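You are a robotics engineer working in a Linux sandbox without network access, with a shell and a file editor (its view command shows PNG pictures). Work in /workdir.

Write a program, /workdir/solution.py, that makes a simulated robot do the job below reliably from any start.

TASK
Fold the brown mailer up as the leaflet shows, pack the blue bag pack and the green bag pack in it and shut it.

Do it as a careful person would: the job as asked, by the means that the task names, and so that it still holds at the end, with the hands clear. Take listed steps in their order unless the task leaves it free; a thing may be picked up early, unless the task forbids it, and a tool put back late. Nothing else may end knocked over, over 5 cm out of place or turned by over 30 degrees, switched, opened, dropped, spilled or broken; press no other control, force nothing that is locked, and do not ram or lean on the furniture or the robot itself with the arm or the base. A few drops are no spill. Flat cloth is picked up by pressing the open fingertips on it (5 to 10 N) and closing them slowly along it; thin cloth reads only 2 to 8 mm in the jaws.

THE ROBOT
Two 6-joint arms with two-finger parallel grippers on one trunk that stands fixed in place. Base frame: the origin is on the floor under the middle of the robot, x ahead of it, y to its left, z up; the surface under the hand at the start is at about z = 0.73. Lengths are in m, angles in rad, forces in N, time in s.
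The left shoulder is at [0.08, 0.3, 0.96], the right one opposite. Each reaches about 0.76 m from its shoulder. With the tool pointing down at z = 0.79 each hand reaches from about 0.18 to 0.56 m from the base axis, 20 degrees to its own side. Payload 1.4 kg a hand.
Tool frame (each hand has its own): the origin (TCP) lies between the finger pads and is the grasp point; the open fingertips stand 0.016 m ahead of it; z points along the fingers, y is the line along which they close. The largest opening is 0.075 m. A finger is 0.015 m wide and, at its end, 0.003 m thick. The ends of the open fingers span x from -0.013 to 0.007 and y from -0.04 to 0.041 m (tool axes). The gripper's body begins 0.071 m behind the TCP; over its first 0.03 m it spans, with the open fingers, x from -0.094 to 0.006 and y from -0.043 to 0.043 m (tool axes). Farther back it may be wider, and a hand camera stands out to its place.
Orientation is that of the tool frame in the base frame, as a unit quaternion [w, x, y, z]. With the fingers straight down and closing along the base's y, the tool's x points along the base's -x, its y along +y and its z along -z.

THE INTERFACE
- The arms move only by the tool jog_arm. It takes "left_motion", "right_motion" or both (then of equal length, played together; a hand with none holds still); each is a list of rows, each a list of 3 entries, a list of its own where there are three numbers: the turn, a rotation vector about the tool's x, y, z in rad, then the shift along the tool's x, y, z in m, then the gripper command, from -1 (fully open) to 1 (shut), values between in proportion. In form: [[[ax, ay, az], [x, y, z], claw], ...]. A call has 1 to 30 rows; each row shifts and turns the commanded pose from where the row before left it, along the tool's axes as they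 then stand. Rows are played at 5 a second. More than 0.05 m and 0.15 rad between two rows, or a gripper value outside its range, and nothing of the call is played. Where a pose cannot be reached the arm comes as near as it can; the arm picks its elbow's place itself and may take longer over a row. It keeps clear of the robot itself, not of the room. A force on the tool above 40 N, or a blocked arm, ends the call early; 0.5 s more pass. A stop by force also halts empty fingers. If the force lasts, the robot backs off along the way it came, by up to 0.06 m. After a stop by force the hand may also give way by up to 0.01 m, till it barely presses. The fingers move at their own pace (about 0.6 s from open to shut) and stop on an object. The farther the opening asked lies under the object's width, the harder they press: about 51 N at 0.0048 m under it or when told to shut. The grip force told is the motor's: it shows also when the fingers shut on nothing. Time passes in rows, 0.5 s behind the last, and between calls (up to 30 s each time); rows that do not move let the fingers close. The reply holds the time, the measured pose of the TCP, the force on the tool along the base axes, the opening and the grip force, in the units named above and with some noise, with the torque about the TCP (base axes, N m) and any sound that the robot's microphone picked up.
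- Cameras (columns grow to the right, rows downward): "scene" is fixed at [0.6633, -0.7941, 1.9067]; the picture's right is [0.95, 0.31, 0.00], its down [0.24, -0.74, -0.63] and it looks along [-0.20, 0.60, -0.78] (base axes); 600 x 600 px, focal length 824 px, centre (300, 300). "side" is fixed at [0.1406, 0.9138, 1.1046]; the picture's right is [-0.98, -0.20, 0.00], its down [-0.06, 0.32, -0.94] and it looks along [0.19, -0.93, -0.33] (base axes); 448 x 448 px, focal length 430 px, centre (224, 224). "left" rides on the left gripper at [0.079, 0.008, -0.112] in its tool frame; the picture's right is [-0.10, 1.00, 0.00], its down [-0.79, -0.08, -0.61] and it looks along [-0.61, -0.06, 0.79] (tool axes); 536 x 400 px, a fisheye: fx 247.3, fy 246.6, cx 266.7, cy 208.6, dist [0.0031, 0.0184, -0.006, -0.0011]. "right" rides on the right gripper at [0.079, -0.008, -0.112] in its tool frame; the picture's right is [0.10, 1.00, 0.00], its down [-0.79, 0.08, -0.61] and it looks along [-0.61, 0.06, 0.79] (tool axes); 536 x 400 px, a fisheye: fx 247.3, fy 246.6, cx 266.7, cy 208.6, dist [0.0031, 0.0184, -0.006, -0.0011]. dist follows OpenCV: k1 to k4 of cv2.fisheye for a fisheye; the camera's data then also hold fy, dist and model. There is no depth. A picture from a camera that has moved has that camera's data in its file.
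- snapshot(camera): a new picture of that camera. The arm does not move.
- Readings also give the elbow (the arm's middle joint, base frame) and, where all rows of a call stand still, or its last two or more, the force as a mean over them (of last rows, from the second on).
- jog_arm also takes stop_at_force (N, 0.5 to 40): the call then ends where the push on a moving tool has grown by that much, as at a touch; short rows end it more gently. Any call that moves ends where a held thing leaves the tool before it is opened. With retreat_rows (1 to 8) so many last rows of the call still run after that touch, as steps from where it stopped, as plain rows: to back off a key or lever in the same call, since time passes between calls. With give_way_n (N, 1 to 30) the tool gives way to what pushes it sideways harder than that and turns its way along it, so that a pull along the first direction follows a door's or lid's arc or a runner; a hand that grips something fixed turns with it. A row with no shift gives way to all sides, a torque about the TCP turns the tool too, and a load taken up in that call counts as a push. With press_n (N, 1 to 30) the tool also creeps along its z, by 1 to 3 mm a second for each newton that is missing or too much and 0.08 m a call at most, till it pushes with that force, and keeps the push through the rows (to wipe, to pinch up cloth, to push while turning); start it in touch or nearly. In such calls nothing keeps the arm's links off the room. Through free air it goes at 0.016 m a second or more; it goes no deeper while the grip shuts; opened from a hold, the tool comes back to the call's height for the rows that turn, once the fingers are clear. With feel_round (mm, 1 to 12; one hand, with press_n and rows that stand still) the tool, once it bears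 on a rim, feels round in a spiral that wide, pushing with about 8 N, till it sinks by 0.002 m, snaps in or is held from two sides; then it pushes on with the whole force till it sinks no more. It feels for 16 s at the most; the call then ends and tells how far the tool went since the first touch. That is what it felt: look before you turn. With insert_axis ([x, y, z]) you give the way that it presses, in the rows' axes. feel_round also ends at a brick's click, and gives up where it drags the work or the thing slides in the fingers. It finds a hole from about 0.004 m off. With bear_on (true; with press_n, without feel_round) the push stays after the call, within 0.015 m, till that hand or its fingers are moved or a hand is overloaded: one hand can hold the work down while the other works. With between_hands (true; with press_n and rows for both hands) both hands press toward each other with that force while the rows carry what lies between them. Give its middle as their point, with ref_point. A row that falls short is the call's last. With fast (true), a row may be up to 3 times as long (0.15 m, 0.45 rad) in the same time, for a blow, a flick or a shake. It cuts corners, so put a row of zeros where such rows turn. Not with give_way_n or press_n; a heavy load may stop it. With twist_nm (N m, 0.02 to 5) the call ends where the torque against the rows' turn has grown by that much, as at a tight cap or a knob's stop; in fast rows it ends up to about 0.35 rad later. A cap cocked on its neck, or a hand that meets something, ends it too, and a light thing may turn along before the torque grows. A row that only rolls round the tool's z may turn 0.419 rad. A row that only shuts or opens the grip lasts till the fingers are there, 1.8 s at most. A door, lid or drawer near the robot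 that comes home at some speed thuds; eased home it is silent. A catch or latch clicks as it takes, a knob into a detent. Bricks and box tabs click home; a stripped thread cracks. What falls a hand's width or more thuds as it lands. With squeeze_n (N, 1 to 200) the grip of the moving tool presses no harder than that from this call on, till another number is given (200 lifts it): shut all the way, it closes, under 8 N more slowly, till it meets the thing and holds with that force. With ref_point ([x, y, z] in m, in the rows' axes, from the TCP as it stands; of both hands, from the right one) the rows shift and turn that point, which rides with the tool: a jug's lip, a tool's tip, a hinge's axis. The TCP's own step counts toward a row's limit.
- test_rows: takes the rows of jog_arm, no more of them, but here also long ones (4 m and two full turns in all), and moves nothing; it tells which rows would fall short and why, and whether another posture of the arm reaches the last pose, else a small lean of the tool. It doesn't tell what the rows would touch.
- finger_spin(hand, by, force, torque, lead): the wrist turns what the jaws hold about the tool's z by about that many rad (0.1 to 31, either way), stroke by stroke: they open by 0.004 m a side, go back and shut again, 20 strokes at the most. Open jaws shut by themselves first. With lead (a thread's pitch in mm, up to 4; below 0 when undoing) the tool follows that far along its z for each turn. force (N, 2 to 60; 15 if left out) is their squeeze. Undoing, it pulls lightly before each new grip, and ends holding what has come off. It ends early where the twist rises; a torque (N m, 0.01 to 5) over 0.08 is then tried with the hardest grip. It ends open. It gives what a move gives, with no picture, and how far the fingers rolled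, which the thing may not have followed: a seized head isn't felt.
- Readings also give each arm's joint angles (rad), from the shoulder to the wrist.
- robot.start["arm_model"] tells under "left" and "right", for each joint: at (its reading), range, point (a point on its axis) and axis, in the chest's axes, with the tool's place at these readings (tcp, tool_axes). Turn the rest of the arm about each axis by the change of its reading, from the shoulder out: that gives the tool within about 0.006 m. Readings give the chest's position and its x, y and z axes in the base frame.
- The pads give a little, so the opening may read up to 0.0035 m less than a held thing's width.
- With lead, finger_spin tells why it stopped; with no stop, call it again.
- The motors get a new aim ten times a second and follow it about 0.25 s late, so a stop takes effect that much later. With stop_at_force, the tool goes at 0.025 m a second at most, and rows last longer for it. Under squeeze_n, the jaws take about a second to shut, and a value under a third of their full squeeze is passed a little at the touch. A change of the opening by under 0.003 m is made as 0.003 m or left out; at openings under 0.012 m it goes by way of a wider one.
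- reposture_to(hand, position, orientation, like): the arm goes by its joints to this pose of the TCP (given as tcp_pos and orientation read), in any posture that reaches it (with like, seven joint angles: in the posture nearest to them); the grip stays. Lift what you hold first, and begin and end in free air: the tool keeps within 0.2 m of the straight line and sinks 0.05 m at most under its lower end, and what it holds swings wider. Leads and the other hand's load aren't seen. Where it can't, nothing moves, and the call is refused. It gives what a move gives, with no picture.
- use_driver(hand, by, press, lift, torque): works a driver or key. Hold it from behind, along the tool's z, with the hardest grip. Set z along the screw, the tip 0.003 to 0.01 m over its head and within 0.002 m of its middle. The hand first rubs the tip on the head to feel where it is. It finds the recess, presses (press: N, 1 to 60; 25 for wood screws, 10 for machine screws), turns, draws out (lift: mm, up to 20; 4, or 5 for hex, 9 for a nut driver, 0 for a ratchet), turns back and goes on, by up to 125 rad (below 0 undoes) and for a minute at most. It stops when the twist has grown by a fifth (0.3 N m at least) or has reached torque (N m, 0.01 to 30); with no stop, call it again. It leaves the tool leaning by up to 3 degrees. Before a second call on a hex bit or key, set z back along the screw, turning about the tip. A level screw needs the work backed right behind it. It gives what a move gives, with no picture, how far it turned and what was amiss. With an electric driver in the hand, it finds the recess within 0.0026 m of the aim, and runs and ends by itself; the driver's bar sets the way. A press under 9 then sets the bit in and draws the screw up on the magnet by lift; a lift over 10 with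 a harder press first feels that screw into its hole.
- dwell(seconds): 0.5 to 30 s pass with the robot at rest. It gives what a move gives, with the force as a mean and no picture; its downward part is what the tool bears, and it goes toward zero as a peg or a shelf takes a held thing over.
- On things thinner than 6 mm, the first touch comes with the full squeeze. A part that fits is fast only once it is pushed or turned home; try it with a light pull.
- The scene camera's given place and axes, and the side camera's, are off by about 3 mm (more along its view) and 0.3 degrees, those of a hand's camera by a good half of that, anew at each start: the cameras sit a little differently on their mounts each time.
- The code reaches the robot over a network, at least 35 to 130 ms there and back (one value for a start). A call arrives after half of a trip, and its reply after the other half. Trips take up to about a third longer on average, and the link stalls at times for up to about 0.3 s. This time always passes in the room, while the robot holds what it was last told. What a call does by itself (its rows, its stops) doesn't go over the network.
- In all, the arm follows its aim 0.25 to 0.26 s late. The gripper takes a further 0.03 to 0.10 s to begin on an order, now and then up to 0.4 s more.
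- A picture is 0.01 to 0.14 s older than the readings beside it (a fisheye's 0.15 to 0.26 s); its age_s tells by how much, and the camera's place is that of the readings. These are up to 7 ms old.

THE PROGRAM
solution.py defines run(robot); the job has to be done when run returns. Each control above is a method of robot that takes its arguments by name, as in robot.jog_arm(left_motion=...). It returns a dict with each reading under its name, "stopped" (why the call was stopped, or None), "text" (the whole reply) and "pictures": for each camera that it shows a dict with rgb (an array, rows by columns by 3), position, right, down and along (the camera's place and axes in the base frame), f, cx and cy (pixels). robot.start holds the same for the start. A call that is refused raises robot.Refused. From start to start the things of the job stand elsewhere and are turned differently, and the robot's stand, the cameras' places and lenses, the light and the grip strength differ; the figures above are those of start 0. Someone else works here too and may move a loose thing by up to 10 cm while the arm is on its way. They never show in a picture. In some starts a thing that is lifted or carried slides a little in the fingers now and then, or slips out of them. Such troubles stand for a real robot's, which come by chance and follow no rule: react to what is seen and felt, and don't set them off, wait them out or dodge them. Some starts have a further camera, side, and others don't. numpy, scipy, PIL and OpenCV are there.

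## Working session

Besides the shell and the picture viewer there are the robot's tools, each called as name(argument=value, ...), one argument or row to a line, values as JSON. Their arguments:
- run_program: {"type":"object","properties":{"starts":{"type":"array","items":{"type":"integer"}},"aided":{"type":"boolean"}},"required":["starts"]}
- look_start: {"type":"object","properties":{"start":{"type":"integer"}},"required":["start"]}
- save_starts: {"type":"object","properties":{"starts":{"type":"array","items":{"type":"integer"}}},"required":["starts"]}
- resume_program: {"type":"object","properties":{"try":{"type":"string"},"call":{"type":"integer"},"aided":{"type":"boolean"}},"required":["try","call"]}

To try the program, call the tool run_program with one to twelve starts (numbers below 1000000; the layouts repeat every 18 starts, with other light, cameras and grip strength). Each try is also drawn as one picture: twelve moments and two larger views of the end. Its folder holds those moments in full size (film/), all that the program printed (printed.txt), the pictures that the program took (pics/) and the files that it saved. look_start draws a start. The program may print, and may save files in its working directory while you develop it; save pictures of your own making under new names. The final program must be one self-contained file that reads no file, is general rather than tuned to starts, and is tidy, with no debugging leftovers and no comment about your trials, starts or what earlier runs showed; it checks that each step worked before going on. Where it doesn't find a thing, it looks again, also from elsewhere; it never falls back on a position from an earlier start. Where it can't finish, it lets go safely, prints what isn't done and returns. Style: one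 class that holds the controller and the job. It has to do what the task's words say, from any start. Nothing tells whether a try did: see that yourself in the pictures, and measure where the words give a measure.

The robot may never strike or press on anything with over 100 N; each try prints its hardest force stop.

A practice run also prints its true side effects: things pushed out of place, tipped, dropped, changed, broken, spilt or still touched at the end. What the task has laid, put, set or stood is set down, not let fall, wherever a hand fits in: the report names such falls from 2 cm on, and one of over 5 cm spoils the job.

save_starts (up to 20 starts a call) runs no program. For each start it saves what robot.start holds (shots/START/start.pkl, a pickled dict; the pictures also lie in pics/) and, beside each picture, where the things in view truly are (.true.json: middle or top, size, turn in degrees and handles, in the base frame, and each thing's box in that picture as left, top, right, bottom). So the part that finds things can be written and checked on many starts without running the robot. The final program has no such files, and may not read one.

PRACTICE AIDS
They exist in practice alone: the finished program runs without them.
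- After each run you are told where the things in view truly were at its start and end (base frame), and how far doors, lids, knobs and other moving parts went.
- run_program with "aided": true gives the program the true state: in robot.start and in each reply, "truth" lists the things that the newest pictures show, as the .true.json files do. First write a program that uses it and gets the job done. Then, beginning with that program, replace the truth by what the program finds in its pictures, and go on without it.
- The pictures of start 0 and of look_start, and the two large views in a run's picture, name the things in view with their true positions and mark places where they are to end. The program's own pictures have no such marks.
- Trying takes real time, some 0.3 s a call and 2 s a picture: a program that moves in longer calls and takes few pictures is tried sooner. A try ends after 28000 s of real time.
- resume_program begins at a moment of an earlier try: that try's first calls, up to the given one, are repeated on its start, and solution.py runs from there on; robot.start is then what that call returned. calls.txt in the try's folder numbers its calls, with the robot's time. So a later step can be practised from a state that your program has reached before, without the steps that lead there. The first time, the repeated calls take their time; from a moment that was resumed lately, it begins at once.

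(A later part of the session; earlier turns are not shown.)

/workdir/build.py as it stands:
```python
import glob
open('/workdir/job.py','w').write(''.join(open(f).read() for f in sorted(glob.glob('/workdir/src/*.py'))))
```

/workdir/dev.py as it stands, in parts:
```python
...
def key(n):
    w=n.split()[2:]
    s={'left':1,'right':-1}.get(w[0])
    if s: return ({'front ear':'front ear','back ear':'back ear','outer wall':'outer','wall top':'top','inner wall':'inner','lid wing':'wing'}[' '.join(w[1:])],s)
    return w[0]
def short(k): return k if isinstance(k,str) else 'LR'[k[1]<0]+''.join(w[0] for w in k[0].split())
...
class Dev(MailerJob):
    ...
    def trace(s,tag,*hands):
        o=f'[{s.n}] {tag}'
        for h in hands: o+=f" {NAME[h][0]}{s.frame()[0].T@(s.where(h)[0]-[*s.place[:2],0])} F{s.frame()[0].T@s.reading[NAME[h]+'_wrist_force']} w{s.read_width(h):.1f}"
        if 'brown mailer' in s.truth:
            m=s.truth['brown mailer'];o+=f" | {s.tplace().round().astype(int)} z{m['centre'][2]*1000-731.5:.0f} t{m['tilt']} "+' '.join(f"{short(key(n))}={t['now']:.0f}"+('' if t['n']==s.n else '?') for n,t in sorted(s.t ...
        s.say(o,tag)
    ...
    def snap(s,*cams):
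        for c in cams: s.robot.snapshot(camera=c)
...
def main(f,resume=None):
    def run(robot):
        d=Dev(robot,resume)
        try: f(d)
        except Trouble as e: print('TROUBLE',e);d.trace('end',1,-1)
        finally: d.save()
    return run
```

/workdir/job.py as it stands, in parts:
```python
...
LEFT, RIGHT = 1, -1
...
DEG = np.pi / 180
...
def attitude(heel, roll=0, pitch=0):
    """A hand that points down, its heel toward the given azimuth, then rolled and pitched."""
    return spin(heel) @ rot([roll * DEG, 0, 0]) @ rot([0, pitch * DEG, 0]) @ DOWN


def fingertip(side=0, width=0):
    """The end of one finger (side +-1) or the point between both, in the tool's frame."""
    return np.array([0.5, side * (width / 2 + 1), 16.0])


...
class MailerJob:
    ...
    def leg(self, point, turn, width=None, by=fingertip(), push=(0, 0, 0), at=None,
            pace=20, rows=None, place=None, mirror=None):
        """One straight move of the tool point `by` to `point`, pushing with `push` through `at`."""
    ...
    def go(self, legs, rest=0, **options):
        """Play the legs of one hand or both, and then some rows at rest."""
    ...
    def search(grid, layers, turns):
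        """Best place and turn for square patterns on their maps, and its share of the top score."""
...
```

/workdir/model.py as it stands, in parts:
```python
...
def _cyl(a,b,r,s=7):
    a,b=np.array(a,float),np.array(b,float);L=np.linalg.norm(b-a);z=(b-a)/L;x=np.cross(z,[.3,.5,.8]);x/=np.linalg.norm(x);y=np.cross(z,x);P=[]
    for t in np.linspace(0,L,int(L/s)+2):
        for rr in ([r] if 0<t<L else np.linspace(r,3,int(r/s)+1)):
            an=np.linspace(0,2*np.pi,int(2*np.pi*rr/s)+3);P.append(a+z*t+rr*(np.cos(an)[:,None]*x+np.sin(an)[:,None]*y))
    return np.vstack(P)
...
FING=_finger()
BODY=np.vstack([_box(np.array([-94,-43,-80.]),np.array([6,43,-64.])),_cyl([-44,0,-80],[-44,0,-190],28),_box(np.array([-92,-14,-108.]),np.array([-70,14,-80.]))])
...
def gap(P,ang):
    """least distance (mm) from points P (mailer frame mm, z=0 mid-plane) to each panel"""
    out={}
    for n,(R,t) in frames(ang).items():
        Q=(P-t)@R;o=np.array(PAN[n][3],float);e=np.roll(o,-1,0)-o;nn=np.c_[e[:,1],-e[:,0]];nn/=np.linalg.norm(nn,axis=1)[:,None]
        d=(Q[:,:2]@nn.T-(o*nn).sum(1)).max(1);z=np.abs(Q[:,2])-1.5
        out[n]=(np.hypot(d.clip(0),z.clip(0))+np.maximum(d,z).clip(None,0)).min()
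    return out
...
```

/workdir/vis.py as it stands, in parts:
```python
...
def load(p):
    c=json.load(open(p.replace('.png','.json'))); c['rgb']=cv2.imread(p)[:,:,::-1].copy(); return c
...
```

```bash
cd /workdir; cat > lg3.py <<'EOF'
import pickle,sys,numpy as np
import build
from dev import *
D=pickle.load(open(f'runs/{sys.argv[1]}/log.pkl','rb'));h=sys.argv[4]
for e in D['log']:
    if int(sys.argv[2])<=e['n']<=int(sys.argv[3]) and e['kind']!='snap':
        r=e['r'];T={short(key(n)):t['now'] for n,t in e['truth'].items() if 'now' in t and t['n']==e['n']}
        print(e['n'],r['time_s'],np.array(r[h+'_tcp_pos'])*1000,r[h+'_wrist_force'],r[h+'_grip_width'],r[h+'_finger_force'],*[f'{k}={T.get(k)}' for k in sys.argv[5:]],r.get('heard',''))
EOF
python lg3.py 068_start38 247 260 right Rt Ri back front; python lg3.py 067_start38 243 254 right Rt Ri back front;python lg3.py 067_start39 203 211 right Rt Ri back front
```

```text
248 713.3 [404.2 -98.7 749.2] [-1.3, -0.5, 22.6] 0.0094 16.0 Rt=76.4 Ri=103.9 back=87.2 front=87.9 
250 714.9 [408.6 -95.8 753.9] [1.5, 2.2, -0.2] 0.0091 14.6 Rt=77.5 Ri=102.8 back=87.2 front=88.0 
251 718.5 [412.4 -95.6 769. ] [2.8, 3.0, -0.2] 0.0091 16.1 Rt=76.0 Ri=104.2 back=87.1 front=88.2 
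252 721.6 [ 404.3 -100.7  758.6] [-5.8, -1.6, 33.7] 0.0089 37.3 Rt=75.8 Ri=104.4 back=87.1 front=87.8 
254 723.2 [412.1 -95.8 767.9] [-2.7, -0.6, 3.7] 0.0089 37.2 Rt=76.0 Ri=104.3 back=87.1 front=87.8 
255 726.9 [412.7 -96.  769.6] [3.0, 3.7, -0.3] 0.0091 18.8 Rt=75.2 Ri=105.0 back=87.1 front=88.2 
256 730.0 [409.1 -98.  760.7] [-6.0, -2.9, 26.4] 0.0091 19.9 Rt=80.2 Ri=100.2 back=87.4 front=87.7 click, click
258 731.5 [413.1 -95.5 766.6] [-3.2, 0.5, 3.0] 0.0091 19.7 Rt=80.2 Ri=100.2 back=87.7 front=87.8 
243 702.0 [413.9 -92.7 841.2] [-3.9, -5.3, 0.8] 0.0307 0.1 Rt=19.4 Ri=13.2 back=None front=92.5 
244 704.1 [408.6 -85.  799.2] [-2.9, -2.7, 10.4] 0.0583 0.1 Rt=69.8 Ri=23.3 back=87.6 front=92.5 
245 705.8 [412.4 -96.  764.9] [-1.2, 3.8, 4.9] 0.0173 1.4 Rt=72.0 Ri=101.3 back=87.5 front=91.4 
247 710.0 [410.1 -95.3 761.1] [3.7, 3.8, -0.3] 0.0086 58.1 Rt=71.2 Ri=109.0 back=87.2 front=88.0 
248 713.6 [405.9 -97.2 747.8] [2.7, 0.7, 16.1] 0.0096 4.3 Rt=73.2 Ri=106.9 back=87.2 front=87.7 
250 715.2 [405.9 -97.9 752. ] [3.3, 2.9, -0.3] 0.0094 3.9 Rt=70.9 Ri=109.1 back=87.1 front=90.4 
251 719.3 [410.7 -96.7 761.5] [3.4, 2.7, 0.1] 0.0084 58.2 Rt=66.8 Ri=113.2 back=85.7 front=86.0 
252 722.3 [406.3 -99.  746.8] [-0.3, -0.4, 14.9] 0.0094 11.2 Rt=70.3 Ri=109.8 back=85.7 front=86.0 
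254 723.9 [407.  -98.3 749.6] [3.6, 2.1, -2.3] 0.0091 10.3 Rt=70.9 Ri=109.2 back=85.7 front=90.6 
203 635.4 [424.9 -91.  843.3] [-4.5, -4.7, 1.8] 0.0308 0.0 Rt=21.6 Ri=13.2 back=None front=88.9 
204 637.4 [420.9 -84.4 795.4] [0.7, -0.5, 4.7] 0.0581 0.4 Rt=93.7 Ri=12.6 back=87.4 front=89.0 
205 639.0 [426.3 -90.5 776.6] [-5.3, 1.6, 16.7] 0.0183 16.5 Rt=97.0 Ri=63.8 back=87.4 front=88.9 
207 643.0 [428.8 -91.4 766.4] [4.7, 5.7, -2.7] 0.0086 60.3 Rt=67.3 Ri=112.7 back=86.2 front=84.7 
208 646.0 [419.4 -93.1 745.2] [1.0, 1.7, 14.3] 0.0094 5.5 Rt=81.4 Ri=99.0 back=87.4 front=84.9 click, click
210 647.7 [418.9 -93.5 751.7] [2.2, 1.8, -7.7] 0.0094 5.3 Rt=81.4 Ri=99.0 back=87.8 front=89.8 
211 650.1 [385.3 -89.7 840.4] [3.2, 2.0, -0.2] 0.0285 0.1 Rt=81.2 Ri=98.0 back=88.0 front=89.9 
```

```bash
cd /workdir; cat > solution.py <<'EOF'
import sys; sys.path.insert(0,'/workdir')
from dev import *
def f(d):
    hand=RIGHT;d.HIDE='left'
    def jaws(height, width, press=0, **more):
        return d.leg((-10, 96, height), (0, 0, -36), width, fingertip(1, max(width, 10)), (0, 0, -press), **more)
    d.go({hand: jaws(14, 0, rows=4)})
    for sq,pr in ((14,17),(14,17),(18,17),(18,20),(12,17)):
        d.go({hand: [jaws(14, 16, rows=3), jaws(24, 16, rows=3), jaws(24, 0, rows=8)]},squeeze_n=sq);d.trace('regrip',hand)
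        with suppress(Trouble):
            d.go({hand: [jaws(10, 0, pr, rows=10), jaws(10, 0, pr, rows=15)]})
        d.snap('right');d.trace(f'stroked {sq}',hand)
        d.go({hand: jaws(14, 0, rows=4)})
        if d.clicks>=2: break
run=main(f,('067_start41',235))
EOF
```

```text
(no output)
```

resume_program(
  try="067_start41",
  call=235,
  aided=true,
)

```text
start 41: the program ran to its end; ended at 713 s after 5 calls; force stops 0; side effects: order box front is still touched; order box right side is still touched; order box right inner is still touched; picture: runs/069_start41/film.png
truly, at the start (base frame, m): brown mailer middle [0.353, 0.128, 0.731], turned 142.0 degrees; blue bag pack middle [0.431, 0.421, 0.738], turned 2.0 degrees; brown mailer inside top [0.35, 0.125, 0.733], turned 142.0 degrees; green bag pack middle [0.402, -0.294, 0.738], turned 122.0 degrees; brown mailer right front ear middle [0.315, 0.263, 0.731], turned to -0.0 degrees (shut 90.0, open 0.0); brown mailer front wall middle [0.404, 0.193, 0.731], turned to 0.0 degrees (shut 90.0, open 0.0); brown mailer right outer wall middle [0.256, 0.204, 0.731], turned to -0.0 degrees (shut 90.0, open 0.0); brown mailer right wall top middle [0.231, 0.225, 0.731], turned to -0.0 degrees (shut 90.0, open 0.0); brown mailer right inner wall middle [0.205, 0.245, 0.731], turned to -0.0 degrees (shut 90.0, open 0.0); brown mailer left front ear middle [0.493, 0.122, 0.731], turned to -0.0 degrees (shut 90.0, open 0.0); brown mailer right back ear middle [0.213, 0.134, 0.731], turned to 0.0 degrees (shut 90.0, open 0.0); brown mailer back wall middle [0.301, 0.063, 0.731], turned to -0.0 degrees (shut 90.0, open 0.0); brown mailer left outer wall middle [0.449, 0.052,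 0.731], turned to -0.0 degrees (shut 90.0, open 0.0); brown mailer left wall top middle [0.475, 0.031, 0.731], turned to 0.0 degrees (shut 90.0, open 0.0); brown mailer left back ear middle [0.391, -0.007, 0.731], turned to 0.0 degrees (shut 90.0, open 0.0); brown mailer right lid wing middle [0.169, 0.062, 0.731], turned to -0.0 degrees (shut 90.0, open 0.0)
truly, at the end (base frame, m): brown mailer middle [0.432, 0.001, 0.731], turned -89.0 degrees; blue bag pack middle [0.431, 0.421, 0.738], turned 2.0 degrees; brown mailer inside top [0.436, 0.001, 0.733], turned -89.0 degrees; green bag pack middle [0.411, -0.467, 0.738], turned 179.0 degrees; brown mailer right inner wall middle [0.433, -0.086, 0.763], turned to 100.2 degrees (shut 90.0, open 0.0); brown mailer right outer wall middle [0.433, -0.093, 0.761], turned to 89.7 degrees (shut 90.0, open 0.0); brown mailer right front ear middle [0.402, -0.09, 0.761], turned to 89.5 degrees (shut 90.0, open 0.0); brown mailer right wall top middle [0.433, -0.089, 0.791], turned to 80.2 degrees (shut 90.0, open 0.0); brown mailer left front ear middle [0.399, 0.093, 0.761], turned to 83.7 degrees (shut 90.0, open 0.0); brown mailer right back ear middle [0.465, -0.089, 0.761], turned to 89.5 degrees (shut 90.0, open 0.0); brown mailer front wall middle [0.377, 0.0, 0.761], turned to 86.9 degrees (shut 90.0, open 0.0); brown mailer left back ear middle [0.462, 0.091, 0.761], turned to 90.7 degrees (shut 90.0, open 0.0); brown mailer left outer wall middle [0.43, 0.124, 0.732], turned to 0.5 degrees (shut 90.0, open 0.0); brown mailer right lid wing middle [0.493, -0.102, 0.843], turned to -1.3 degrees (shut 90.0, open 0.0); brown mailer back wall middle [0.487, 0.002, 0.761], turned to 87.6 degrees (shut 90.0, open 0.0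); brown mailer left wall top middle [0.43, 0.157, 0.732], turned to 0.3 degrees (shut 90.0, open 0.0)
truly, parts that move: brown mailer right front ear turns from 90 (shut) to 0 (open) degrees: -0 at the start, -17.5 to 149.2 on the way, 89.5 at the end; brown mailer front wall turns from 90 (shut) to 0 (open) degrees: 0 at the start, 0 to 144.2 on the way, 86.9 at the end; brown mailer right outer wall turns from 90 (shut) to 0 (open) degrees: -0 at the start, -0 to 90.4 on the way, 89.7 at the end; brown mailer right wall top turns from 90 (shut) to 0 (open) degrees: -0 at the start, -0 to 80.2 on the way, 80.2 at the end; brown mailer right inner wall turns from 90 (shut) to 0 (open) degrees: -0 at the start, -0 to 109.6 on the way, 100.2 at the end; brown mailer left front ear turns from 90 (shut) to 0 (open) degrees: -0 at the start, -17.5 to 140.7 on the way, 83.7 at the end; brown mailer right back ear turns from 90 (shut) to 0 (open) degrees: 0 at the start, -25.7 to 151.3 on the way, 89.5 at the end; brown mailer back wall turns from 90 (shut) to 0 (open) degrees: -0 at the start, -0 to 148.4 on the way, 87.6 at the end
```

```bash
cd /workdir; python lg3.py 069_start41 230 280 right Rt Ri back front
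```

```text
236 702.3 [418.5 -92.9 747.2] [1.8, 3.4, -7.6] 0.0094 5.7 Rt=73.1 Ri=107.1 back=87.0 front=87.5 
237 705.7 [421.8 -92.5 763.8] [3.8, 4.3, 0.3] 0.009 23.5 Rt=72.3 Ri=107.9 back=86.8 front=87.0 
238 711.3 [417.8 -95.7 752.9] [-6.6, -2.3, 29.2] 0.009 23.8 Rt=80.2 Ri=100.2 back=87.6 front=86.8 click, click
240 712.8 [422.5 -92.9 760.1] [0.2, 3.0, -0.1] 0.009 23.4 Rt=80.2 Ri=100.2 back=87.6 front=86.9 
```

```bash
cd /workdir; awk '/MARK stand_back_wall/{p=1} p' runs/067_start46/full.txt | sed -E 's/ z-?0 t0//; s/ F\[[^]]*\]//' | cut -c1-170 | head -48
```

```text
MARK stand_back_wall 142 t=393.0
[145] grip front wall r[-55.8  48.5  38.6] w2.5 | [455  10  -9] back=85 front=81 Lbe=-14? Lfe=-9 Rbe=-8 Rfe=-8
[150] look [442.3   7.1   1. ] 0.80 264 err [ 4.3 -0.9  1. ] t0 back=85(85) Lbe=0(-14)
[152] ear -2.1 l[-32.7  69.6  20.8] w0.0 | [438   8   0] back=85 front=88 Lbe=-14 Lfe=140 Rbe=-8 Rfe=-8
[157] look [440.6   5.9   0.8] 0.88 268 err [ 3.6 -2.1 -0.2] t0 back=85(85) Lfe=88(84) Lbe=0(-14)
MARK fold_ear1-1 157 t=448.8
[159] ear -5.7 l[56.8 89.7 19.9] w0.0 | [438   5  -1] back=92 front=89 Lbe=65 Lfe=84 Rbe=-8 Rfe=-8
[164] look [440.1   2.7   0.5] 0.89 279 err [ 4.1 -1.3  0.5] t0 back=88(88) Lbe=88(37)
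MARK fold_ear11 164 t=492.6
[170] look [440.7   2.6   0.1] 0.79 536 err [ 4.7 -1.4  0.1] t0 back=88(88) Lbe=88(37)
[173] grip front wall l[-53.2  50.   37.1] w2.5 | [443   1   2] back=87 front=89 Lbe=37 Lfe=84 Rbe=-8? Rfe=-8
[178] look [440.5  -2.    1.7] 0.85 312 err [ 2.5 -2.   0.7] t0 back=86(86) Lbe=88(37)
[180] ear -1.3 r[-32.   70.1  19.5] w0.0 | [438   0   1] back=86 front=88 Lbe=37 Lfe=84 Rbe=-8 Rfe=139
[185] look [439.4  -1.2   1.3] 0.89 326 err [ 1.4 -0.2  0.3] t0 back=86(86) Lbe=88(37) Rfe=88(84)
MARK fold_ear-1-1 185 t=556.7
[187] ear 1.9 r[33.7 67.1 15.9] w0.0 | [438  -1   1] back=78 front=88 Lbe=37 Lfe=84 Rbe=148 Rfe=84
[192] look [439.1  -0.9   1.2] 0.94 345 err [1.1 0.1 0.2] t0 back=78(78) Lbe=88(37) Rbe=88(90)
MARK fold_ear-11 192 t=600.2
[194] nudged r[62.  73.7 32.6] w0.0 | [438  -1   1] z4 t4 back=92 front=92 Lbe=37 Lfe=84 Rbe=90 Rfe=84
[198] look [439.8  -2.3   1.3] 0.91 321 err [ 1.8 -1.3  0.3] t0 back=88(88) Lbe=88(37)
[201] under r[ -9.3 192.   24.6] w0.0 | [438   0   2] back=83 front=89 Lbe=37 Lfe=84 Rbe=90 Rfe=84 Ri=8 Ro=16 Rt=9
[202] up r[-6.2 89.6 98.7] w30.5 | [438   0   2] back=83? front=89 Lbe=37 Lfe=84 Rbe=90 Rfe=90 Ri=13 Ro=90 Rt=21
[205] over r[-8.6 88.  31.1] w18.2 | [438   0   2] back=84 front=89 Lbe=37 Lfe=84 Rbe=89 Rfe=89 Ri=75 Ro=89 Rt=89
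[206] squeezed r[-5.2 89.7 21.9] w8.5 | [439   2   2] back=84 front=85 Lbe=37 Lfe=84 Rbe=90 Rfe=90 Ri=113 Ro=90 Rt=67
SOUND 207 click, click
[208] stroked r[-9.9 86.2  7.3] w9.5 | [438   2   2] back=87 front=85 Lbe=37 Lfe=84 Rbe=90 Rfe=90 Ri=100 Ro=90 Rt=80
[213] look [438.2   0.3   0.9] 0.89 300 err [ 1.2  0.3 -0.1] t0 back=88(88) Lbe=88(37) Ro=93(90)
MARK roll_side-1 213 t=643.9
[219] look [439.3   0.1   1.2] 0.94 459 err [ 2.3 -0.9  0.2] t0 back=88(88) Lbe=88(37)
[222] grip front wall r[-52.3  50.1  35.9] w2.5 | [441   5   0] back=88 front=90 Lbe=37 Lfe=84 Rbe=90 Rfe=90 Ri=99 Ro=90 Rt=80
[227] look [440.6   1.   -0.6] 0.93 234 err [ 2.6 -3.   0.4] t1 back=89(88) Lbe=88(37)
[230] under l[-11.5 193.7  22.2] w0.0 | [435   2   0] back=88 front=90 Lbe=37 Lfe=84 Li=14 Lo=5 Lt=18 Rbe=90 Rfe=90 Ri=99 Ro=90 Rt=80
[231] up l[-9.5 81.1 99.4] w31.0 | [435   2   0] back=88 front=90 Lbe=37 Lfe=84 Li=14? Lt=18? Rbe=90 Rfe=90 Ri=99 Ro=90 Rt=80
[234] over l[-16.5 103.4  16.9] w17.0 | [435   2   0] back=88? front=90 Lbe=37 Lfe=68 Lt=28 Rbe=90 Rfe=90 Ri=99 Ro=90 Rt=80
[235] squeezed l[-9.4 87.5 17.5] w2.0 | [433   0   0] z2 t3 back=88? front=90 Lbe=37 Lfe=90 Lt=28 Rbe=90 Rfe=90 Ri=99 Ro=90 Rt=80
[235] WITHDRAW the rolled side is not in the jaws
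[255] look [429.9  -0.8  -1.2] 0.75 418 err [0.9 0.2 0.8] t0 back=88(88) Lbe=88(37) Lo=13(0) Lt=2(28)
[258] grip front wall r[-52.4  49.4  37.3] w2.5 | [432   0  -2] back=88 front=90 Lbe=37 Lfe=84 Lt=28? Rbe=90 Rfe=90 Ri=99 Ro=90 Rt=80
[263] look [437.7   2.4   0.1] 0.77 209 err [ 4.7 -0.6  0.1] t0 back=89(88) Lbe=88(37) Lo=13(0) Lt=2(28)
[266] under l[-11.7 189.6  28. ] w0.0 | [432   2   0] back=88 front=90 Lbe=37 Lfe=84 Li=2 Lo=5 Lt=34 Rbe=90 Rfe=90 Ri=99 Ro=90 Rt=80
[267] up l[ -8.7  79.3 100.8] w31.0 | [432   2   0] back=88 front=90 Lbe=37 Lfe=84 Li=2? Lt=34? Rbe=90 Rfe=90 Ri=99 Ro=90 Rt=80
[270] over l[-16.9 101.6  17.6] w17.0 | [432   2   0] back=88? front=90 Lbe=37 Lfe=66 Lt=29 Rbe=90 Rfe=90 Ri=99 Ro=90 Rt=80
[271] squeezed l[-9.8 86.  18.6] w2.2 | [431   0  -1] z2 t3 back=88? front=90 Lbe=37 Lfe=89 Lt=29 Rbe=90 Rfe=90 Ri=99 Ro=90 Rt=80
[271] WITHDRAW the rolled side is not in the jaws
[291] look [431.3  -2.4  -0.1] 0.76 414 err [ 1.3 -0.4 -0.1] t0 back=89(88) Lbe=88(37) Lo=13(0) Lt=2(29)
[294] grip front wall r[-53.7  51.2  35.4] w2.5 | [432   1  -1] back=88 front=90 Lbe=37 Lfe=84 Lt=29? Rbe=90 Rfe=90 Ri=99 Ro=90 Rt=80
[299] look [439.4   2.9  -0.5] 0.70 210 err [ 6.4 -0.1  0.5] t0 back=90(88) Lbe=88(37) Lo=13(0) Lt=2(29)
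[302] under l[-12.5 189.6  28.6] w0.0 | [431   4   0] back=88 front=91 Lbe=37 Lfe=84 Li=2 Lo=4 Lt=35 Rbe=90 Rfe=90 Ri=99 Ro=90 Rt=80
```

```bash
cd /workdir; cat > t20.py <<'EOF'
import glob,re,sys,numpy as np
for f in sorted(sum((glob.glob(f'runs/{a}*/full.txt') for a in sys.argv[1:]),[])):
    o=[]
    for l in open(f):
        if '] look' in l: e=np.array(re.search(r'err \[([^]]*)\]',l)[1].split(),float)
        m=re.match(r'\[\d+\] ear (\S+) ([lr])\[([^]]*)\]',l)
        if m:
            p=np.array(m[3].split(),float);end=1 if p[0]>0 else -1;k=m[2].upper()+('be' if end>0 else 'fe');a=(re.search(k+r'=(-?\d+)',l) or [0,0])[1]
            A=(142+6*end)*np.pi/180;tg=np.array([end*55-end*31*np.sin(A)+4*end*np.cos(A),90+31*np.cos(A)+4*np.sin(A)])
            o.append(f"{k}{a} r{np.hypot(p[0]-end*55,p[1]-90):.0f} d{np.hypot(*(p[:2]-tg)):.0f} z{p[2]:.0f}")
    print(f[6:8]+f[14:16],' | '.join(o))
EOF
python t20.py 065 067
```

```text
6527 Lfe147 r25 d7 z17 | Lbe20 r19 d49 z33 | Lbe146 r34 d3 z18 | Rfe147 r28 d5 z21 | Rbe141 r32 d3 z17
6528 Lfe139 r29 d2 z19 | Lbe146 r32 d1 z18 | Rfe140 r27 d5 z15 | Rbe147 r34 d5 z12
6531 Lfe147 r28 d6 z18 | Lbe8 r13 d44 z29 | Lbe24 r23 d53 z33 | Lbe155 r33 d6 z22 | Rfe145 r28 d3 z16 | Rbe148 r30 d2 z14
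6532 Lfe146 r28 d5 z18 | Lbe143 r31 d4 z14 | Rfe147 r29 d4 z17 | Rbe145 r32 d2 z16
6535 Lfe146 r29 d5 z18 | Lbe20 r23 d53 z33 | Lbe28 r22 d52 z31 | Lbe156 r31 d7 z23 | Rfe140 r30 d2 z16 | Rbe149 r30 d3 z19
6736 Lfe145 r28 d4 z19 | Lbe26 r19 d50 z30 | Lbe149 r31 d1 z20 | Rfe149 r30 d5 z18 | Rbe147 r34 d4 z16
6737 Lfe138 r32 d0 z17 | Lbe28 r21 d49 z31 | Lbe152 r30 d3 z17 | Rfe144 r30 d3 z20 | Rbe147 r35 d4 z15
6738 Lfe139 r31 d1 z18 | Lbe145 r30 d1 z18 | Rfe153 r26 d7 z20 | Rbe144 r32 d5 z17
6739 Lfe144 r27 d4 z16 | Lbe146 r32 d2 z15 | Rfe143 r33 d3 z19 | Rbe148 r32 d1 z16
6740 Lfe141 r28 d4 z16 | Lbe18 r21 d51 z31 | Lbe28 r23 d53 z31 | Lbe152 r30 d4 z19 | Rfe134 r31 d0 z17 | Rbe142 r30 d3 z16
6741 Lfe138 r33 d1 z18 | Lbe149 r28 d4 z19 | Rfe148 r30 d4 z16 | Rbe147 r35 d4 z14
6742 Lfe146 r31 d5 z16 | Lbe19 r20 d50 z31 | Lbe149 r30 d3 z18 | Rfe146 r28 d5 z18 | Rbe140 r35 d5 z13
6743 Lfe139 r31 d1 z17 | Lbe21 r24 d53 z34 | Lbe149 r30 d2 z15 | Rfe139 r33 d2 z17 | Rbe144 r30 d2 z14
6744 Lfe141 r33 d2 z17 | Lbe148 r29 d4 z18 | Rfe150 r29 d4 z18 | Rbe145 r32 d2 z16
6745 Lfe136 r31 d1 z18 | Lbe148 r31 d1 z15 | Rfe153 r29 d7 z20 | Rbe146 r34 d4 z16
6746 Lfe140 r30 d2 z21 | Lbe65 r2 d32 z20 | Rfe139 r30 d1 z20 | Rbe148 r31 d2 z16
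6747 
```

```bash
cd /workdir; for s in 36 37 40 42 43 38 39 41; do awk '/MARK fold_ear1-1/{p=1} /MARK fold_ear11/{p=0} p' runs/067_start$s/full.txt | grep -v MARK | sed -E 's/ z-?0 t0//; s/ (Rbe|Rfe|Lfe)=[0-9?-]+//g' | cut -c1-150 | head -2 | sed "s/^/$s /"; grep -B1 "MARK fold_ear1-1" runs/067_start$s/full.txt | head -1 | cut -c1-130; done
```

```text
36 [180] ear -12.3 l[ 71.3 100.4  30.5] F[-1.6 12.   6.3] w0.0 | [436  -6  -3] back=95 front=90 Lbe=26
36 [185] look [430.    1.1   0.3] 0.82 377 err [-0.   4.1  0.3] t0 back=88(88) Lbe=14(12)(-15)
[178] look [431.4   4.   -0.5] 0.81 377 err [-0.6  6.   0.5] t0 back=84(85) Lfe=88(88) Rbe=0(-15)
37 [174] ear -18.7 l[75.2 94.5 30.8] F[-2.8 11.8  5.6] w0.0 | [435  -8  -4] back=95 front=89 Lbe=28 Lw=4
37 [179] look [438.6  -3.4  -0.4] 0.91 371 err [ 9.6  2.6 -0.4] t0 back=89(88) Lbe=15(13)(-10)
[172] look [439.7   0.6   0.1] 0.85 368 err [9.7 0.6 0.1] t0 back=86(86) Lfe=88(83) Lbe=0(-14) Rfe=0(-10)
40 [186] ear -16.4 l[74.8 98.3 30.8] F[-2.7 11.9  6.2] w0.0 | [436  -9  -5] back=98 front=90 Lbe=18 Lw=2
40 [191] look [428.8  -2.2  -0.9] 0.90 288 err [-1.2  2.8  0.1] t0 back=87(88) Lbe=6(4)(-13)
[184] look [432.1   1.1  -1.8] 0.90 298 err [0.1 5.1 0.2] t0 back=81(81) Lfe=88(86) Rbe=0(-13)
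42 [180] ear -16.4 l[73.9 96.8 30.9] F[-2.7 13.4  5. ] w0.0 | [440 -13  -1] back=97 front=90 Lbe=19 Lw=3
42 [185] look [438.   -5.2   1. ] 0.73 386 err [1.  5.8 0. ] t0 back=88(88) Lbe=1(3)
[178] look [434.2   0.2  -0.4] 0.78 373 err [-0.8  4.2 -0.4] t0 back=85(85) Lfe=88(88) Lbe=0(-14)
43 [165] ear -19.1 l[77.6 97.7 33.7] F[-3.1 12.1  5.8] w0.0 | [445  -1  -3] back=96 front=89 Lbe=21
43 [170] look [433.3   1.6   0.6] 0.93 327 err [-5.7 -0.4  0.6] t0 back=88(88) Lbe=9(7)(-14)
[163] look [433.7   2.7   0.8] 0.92 330 err [-6.3 -0.3  0.8] t0 back=84(85) Lfe=88(85) Rbe=0(-14)
38 [200] ear -1.2 l[36.6 65.9 18.5] F[-2.4  1.3  1.2] w0.0 | [431  -3  -1] back=77 front=90 Lbe=145
38 [205] look [435.7   4.9  -0.9] 0.91 390 err [4.7 7.9 0.1] t0 back=76(77) Lbe=88(88)
[198] look [434.8   4.   -0.8] 0.90 353 err [3.8 7.  0.2] t0 back=82(83) Lfe=88(84) Lbe=0(-13)
39 [160] ear 1.5 l[33.4 65.9 14.9] F[-3.6  2.8  2.3] w0.0 | [436  -3   0] back=79 front=88 Lbe=146
39 [165] look [445.5   0.3  -0. ] 0.80 338 err [ 9.5  3.3 -0. ] t0 back=80(79) Lbe=89(90)
[158] look [444.    1.7  -0.3] 0.81 310 err [ 8.   4.7 -0.3] t0 back=87(86) Lfe=88(88) Lbe=0(-14)
41 [186] ear -2.9 l[39.4 67.1 18.6] F[-3.6  1.5  1.6] w0.0 | [441   5  -1] back=77 front=89 Lbe=149
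41 [191] look [438.9   5.6  -0.3] 0.90 294 err [-2.1  0.6  0.7] t0 back=76(77) Lbe=88(91)
[184] look [439.    4.6  -0.4] 0.83 258 err [-2.  -0.4  0.6] t0 back=84(85) Lfe=88(84) Lbe=0(-14)
```

```bash
cd /workdir; sed -n 1,200p model.py | head -70
```

```text
import numpy as np,cv2
from kin import *
from scipy.spatial import cKDTree
D2R=np.pi/180
def _box(lo,hi,s=6):
    g=[np.linspace(a,b,max(2,int(np.ceil((b-a)/s))+1)) for a,b in zip(lo,hi)]
    P=np.stack(np.meshgrid(*g,indexing='ij'),-1).reshape(-1,3)
    return P[((P==lo)|(P==hi)).any(1)]
def _cyl(a,b,r,s=7):
    a,b=np.array(a,float),np.array(b,float);L=np.linalg.norm(b-a);z=(b-a)/L;x=np.cross(z,[.3,.5,.8]);x/=np.linalg.norm(x);y=np.cross(z,x);P=[]
    for t in np.linspace(0,L,int(L/s)+2):
        for rr in ([r] if 0<t<L else np.linspace(r,3,int(r/s)+1)):
            an=np.linspace(0,2*np.pi,int(2*np.pi*rr/s)+3);P.append(a+z*t+rr*(np.cos(an)[:,None]*x+np.sin(an)[:,None]*y))
    return np.vstack(P)
def _finger():
    P=[]
    for h in [0,1.5,3,5,7,10,13,16,20,24,28,32,36,40,44,47,50,53,58,63,68,74,80]:
        x0=np.interp(h,[0,10,20,30,40,50,53],[-5,-16,-28,-41,-56,-82,-98]);t=np.interp(h,[0,26,68],[2.2,6.5,24])
        for x in np.linspace(x0,6,int((6-x0)/4)+2):
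            for y in np.linspace(0,t,int(t/6)+2): P.append([x,y,16-h])
    return np.array(P)
FING=_finger()
BODY=np.vstack([_box(np.array([-94,-43,-80.]),np.array([6,43,-64.])),_cyl([-44,0,-80],[-44,0,-190],28),_box(np.array([-92,-14,-108.]),np.array([-70,14,-80.]))])
def hand(h,w):
    sg=1 if h=='left' else -1
    f=FING+[0,w/2,0]
    cam=np.vstack([_cyl([-16,0,-120],[75,sg*8,-120],5),_cyl([83,sg*8,-130],[83,sg*8,-108],14)])
    return np.vstack([f,f*[1,-1,1],BODY,cam])/1000
def arm(K,q):
    p,R,P,A=K.fk(q,True);P=P*1000;c=p*1000+R@[-44,0,-167]
    o=P[4]-c;o/=np.linalg.norm(o)
    return np.vstack([_cyl(c+o*25,c+o*95,33,10),_cyl(P[3]-A[3]*38,P[3]+A[3]*38,33,10),_cyl(P[3],c+o*45,25,10),_cyl(P[2]+(P[3]-P[2])*.2+np.cross(A[2],P[3]-P[2])*0.0,P[3],32,12),_cyl(P[1],P[2],35,14)])/1000
# name: parent, hinge point, fold axis, outline (flat, mm)
def _panels():
    Pn={'base':(None,None,None,[(-93,-54),(93,-54),(93,54),(-93,54)]),
     'fw':('base',(0,-54),(-1,0),[(-90,-54),(-90,-113),(90,-113),(90,-54)]),
     'bw':('base',(0,54),(1,0),[(-90,54),(90,54),(90,113),(-90,113)]),
     'l':('bw',(0,113),(1,0),[(-82,113),(82,113),(82,217.4),(-82,217.4)]),
     'tf':('l',(0,217.4),(1,0),[(-78,217.4),(78,217.4),(78,253),(73,265),(62,269.5),(-62,269.5),(-73,265),(-78,253)])}
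    for n,s in(('r',1),('l',-1)):
        m=lambda o,t=1:[(s*x,t*y) for x,y in (o if s*t>0 else o[::-1])]
        ear=[(90,57),(137,57.5),(140,60),(140,95),(116,110),(90,111)]
        Pn[n+'be']=('bw',(s*90,0),(0,-s),m(ear));Pn[n+'fe']=('fw',(s*90,0),(0,-s),m(ear,-1))
        Pn[n+'ow']=('base',(s*93,0),(0,-s),m([(93,-55.5),(152.5,-55.5),(152.5,55.5),(93,55.5)]))
        Pn[n+'wt']=(n+'ow',(s*152.5,0),(0,-s),m([(152.5,-51.5),(159,-51.5),(159,51.5),(152.5,51.5)]))
        Pn[n+'iw']=(n+'wt',(s*159,0),(0,-s),m([(159,-51.5),(217,-49),(217,49),(159,51.5)]))
        Pn[n+'lW']=('l',(s*82,0),(0,-s),m([(82,113.5),(98,120),(110,129),(122,142),(132.5,158),(132.5,192),(82,210.5)]))
    return Pn
PAN=_panels()
def frames(ang):
    """panel frames (R,t) mapping flat mailer coords (mm) to folded mailer coords"""
    F={'base':(np.eye(3),np.zeros(3))}
    for n,(par,c,a,o) in PAN.items():
        if par is None: continue
        r=rv(np.r_[a,0]*ang.get(n,0)*D2R);c=np.r_[c,0.];R,t=F[par];F[n]=(R@r,R@(c-r@c)+t)
    return F
def gap(P,ang):
    """least distance (mm) from points P (mailer frame mm, z=0 mid-plane) to each panel"""
    out={}
    for n,(R,t) in frames(ang).items():
        Q=(P-t)@R;o=np.array(PAN[n][3],float);e=np.roll(o,-1,0)-o;nn=np.c_[e[:,1],-e[:,0]];nn/=np.linalg.norm(nn,axis=1)[:,None]
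        d=(Q[:,:2]@nn.T-(o*nn).sum(1)).max(1);z=np.abs(Q[:,2])-1.5
        out[n]=(np.hypot(d.clip(0),z.clip(0))+np.maximum(d,z).clip(None,0)).min()
    return out
def draw(ang,clouds,views=((0,90),(0,0),(90,0)),s=1.1,size=(520,440),title=''):
    """clouds in work frame mm; views = (azimuth, elevation) of the eye's direction"""
    ims=[]
    for az,el in views:
        f=Rz(az*D2R)@Ry(el*D2R)@[1,0,0];u=Rz(az*D2R)@[0,-1,0];v=np.cross(f,u)
        im=np.full((size[1],size[0],3),255,np.uint8);pr=lambda P:np.c_[size[0]/2+s*((P-[20,0,0])@u),size[1]*(0.5+0.4*np.cos(el*D2R))+s*((P-[20,0,0])@v)]
```

```bash
cd /workdir; cat > t21.py <<'EOF'
"""clearance of the hand to the wing in the back ear sweep"""
import build
from job import *
import model
from model import FING,BODY,_cyl,gap
cam=np.vstack([_cyl([-16,0,-120],[75,8,-120],5),_cyl([83,8,-130],[83,8,-108],14)])
parts=dict(f=np.vstack([FING,FING*[1,-1,1]]),b=BODY,c=cam)
def G(P,ang): return gap(np.c_[-P[:,1],P[:,0],P[:,2]-1.5],ang)
def run(pitch,height,radius,rolls,back,lag=0,heel=86):
    o={}
    way=[(0,34,80,90),(0,34,62,60),(0,34,45,30),(0,26,radius,height),(0,14,radius,height)]+[(a,4,radius,height) for a in range(0,149,8)]
    for a,clear,r,z in way:
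        al=np.array([-np.sin(a*DEG),np.cos(a*DEG),0]);out=np.array([np.cos(a*DEG),np.sin(a*DEG),0])
        p=np.array([55,90,z])+r*al+clear*out+[0,0,0];R=attitude(heel,np.interp(a+lag,*rolls),pitch)
        for k,P in parts.items():
            Q=(P-fingertip())@R.T+p;g=G(Q,{'bw':back,'lbe':max(a-8,-14),'fw':90,'lfe':86})
            for n in('llW','l','tf','bw','low','liw','lfe','fw'):
                o[k,n]=min(o.get((k,n),(99,)),(round(g[n]),a))
    return {''.join(k):v for k,v in o.items() if v[0]<16}
for back in(85,92):
  print(back)
  for pitch,h,r,rolls in((24,18,31,((30,130),(0,-30))),(30,18,31,((30,130),(0,-30))),(30,23,31,((30,130),(0,-30))),(30,23,34,((10,110),(0,-30))),(33,24,34,((10,110),(0,-30)))):
    print(pitch,h,r,rolls,run(pitch,h,r,rolls,back))
EOF
python t21.py
```

```text
85
24 18 31 ((30, 130), (0, -30)) {'fllW': (14, 40), 'flow': (12, 56), 'fliw': (13, 136), 'flfe': (4, 120), 'bllW': (3, 64), 'blfe': (8, 144), 'cllW': (11, 0), 'cl': (5, 0), 'ctf': (6, 0)}
30 18 31 ((30, 130), (0, -30)) {'flow': (11, 144), 'fliw': (3, 128), 'flfe': (4, 128), 'bllW': (10, 72), 'bliw': (13, 128), 'blfe': (15, 144)}
30 23 31 ((30, 130), (0, -30)) {'fliw': (8, 128), 'flfe': (7, 128), 'bllW': (8, 72)}
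30 23 34 ((10, 110), (0, -30)) {'flow': (15, 144), 'fliw': (8, 112), 'flfe': (4, 112), 'bllW': (14, 56), 'blfe': (14, 144)}
33 24 34 ((10, 110), (0, -30)) {'flow': (12, 144), 'fliw': (4, 112), 'flfe': (5, 112), 'bllW': (14, 144), 'bliw': (13, 112)}
92
24 18 31 ((30, 130), (0, -30)) {'fllW': (9, 56), 'fbw': (15, 144), 'flow': (12, 56), 'fliw': (13, 136), 'flfe': (4, 120), 'bllW': (0, 80), 'blfe': (8, 144), 'cllW': (10, 24), 'cl': (5, 8), 'ctf': (6, 0)}
30 18 31 ((30, 130), (0, -30)) {'fbw': (13, 144), 'flow': (11, 144), 'fliw': (3, 128), 'flfe': (4, 128), 'bllW': (3, 88), 'bliw': (13, 128), 'blfe': (15, 144)}
30 23 31 ((30, 130), (0, -30)) {'fllW': (13, 64), 'fbw': (13, 144), 'fliw': (8, 128), 'flfe': (7, 128), 'bllW': (1, 80)}
30 23 34 ((10, 110), (0, -30)) {'fbw': (15, 144), 'flow': (15, 144), 'fliw': (8, 112), 'flfe': (4, 112), 'bllW': (5, 144), 'blfe': (14, 144)}
33 24 34 ((10, 110), (0, -30)) {'fbw': (14, 144), 'flow': (12, 144), 'fliw': (4, 112), 'flfe': (5, 112), 'bllW': (4, 144), 'bliw': (13, 112)}
```

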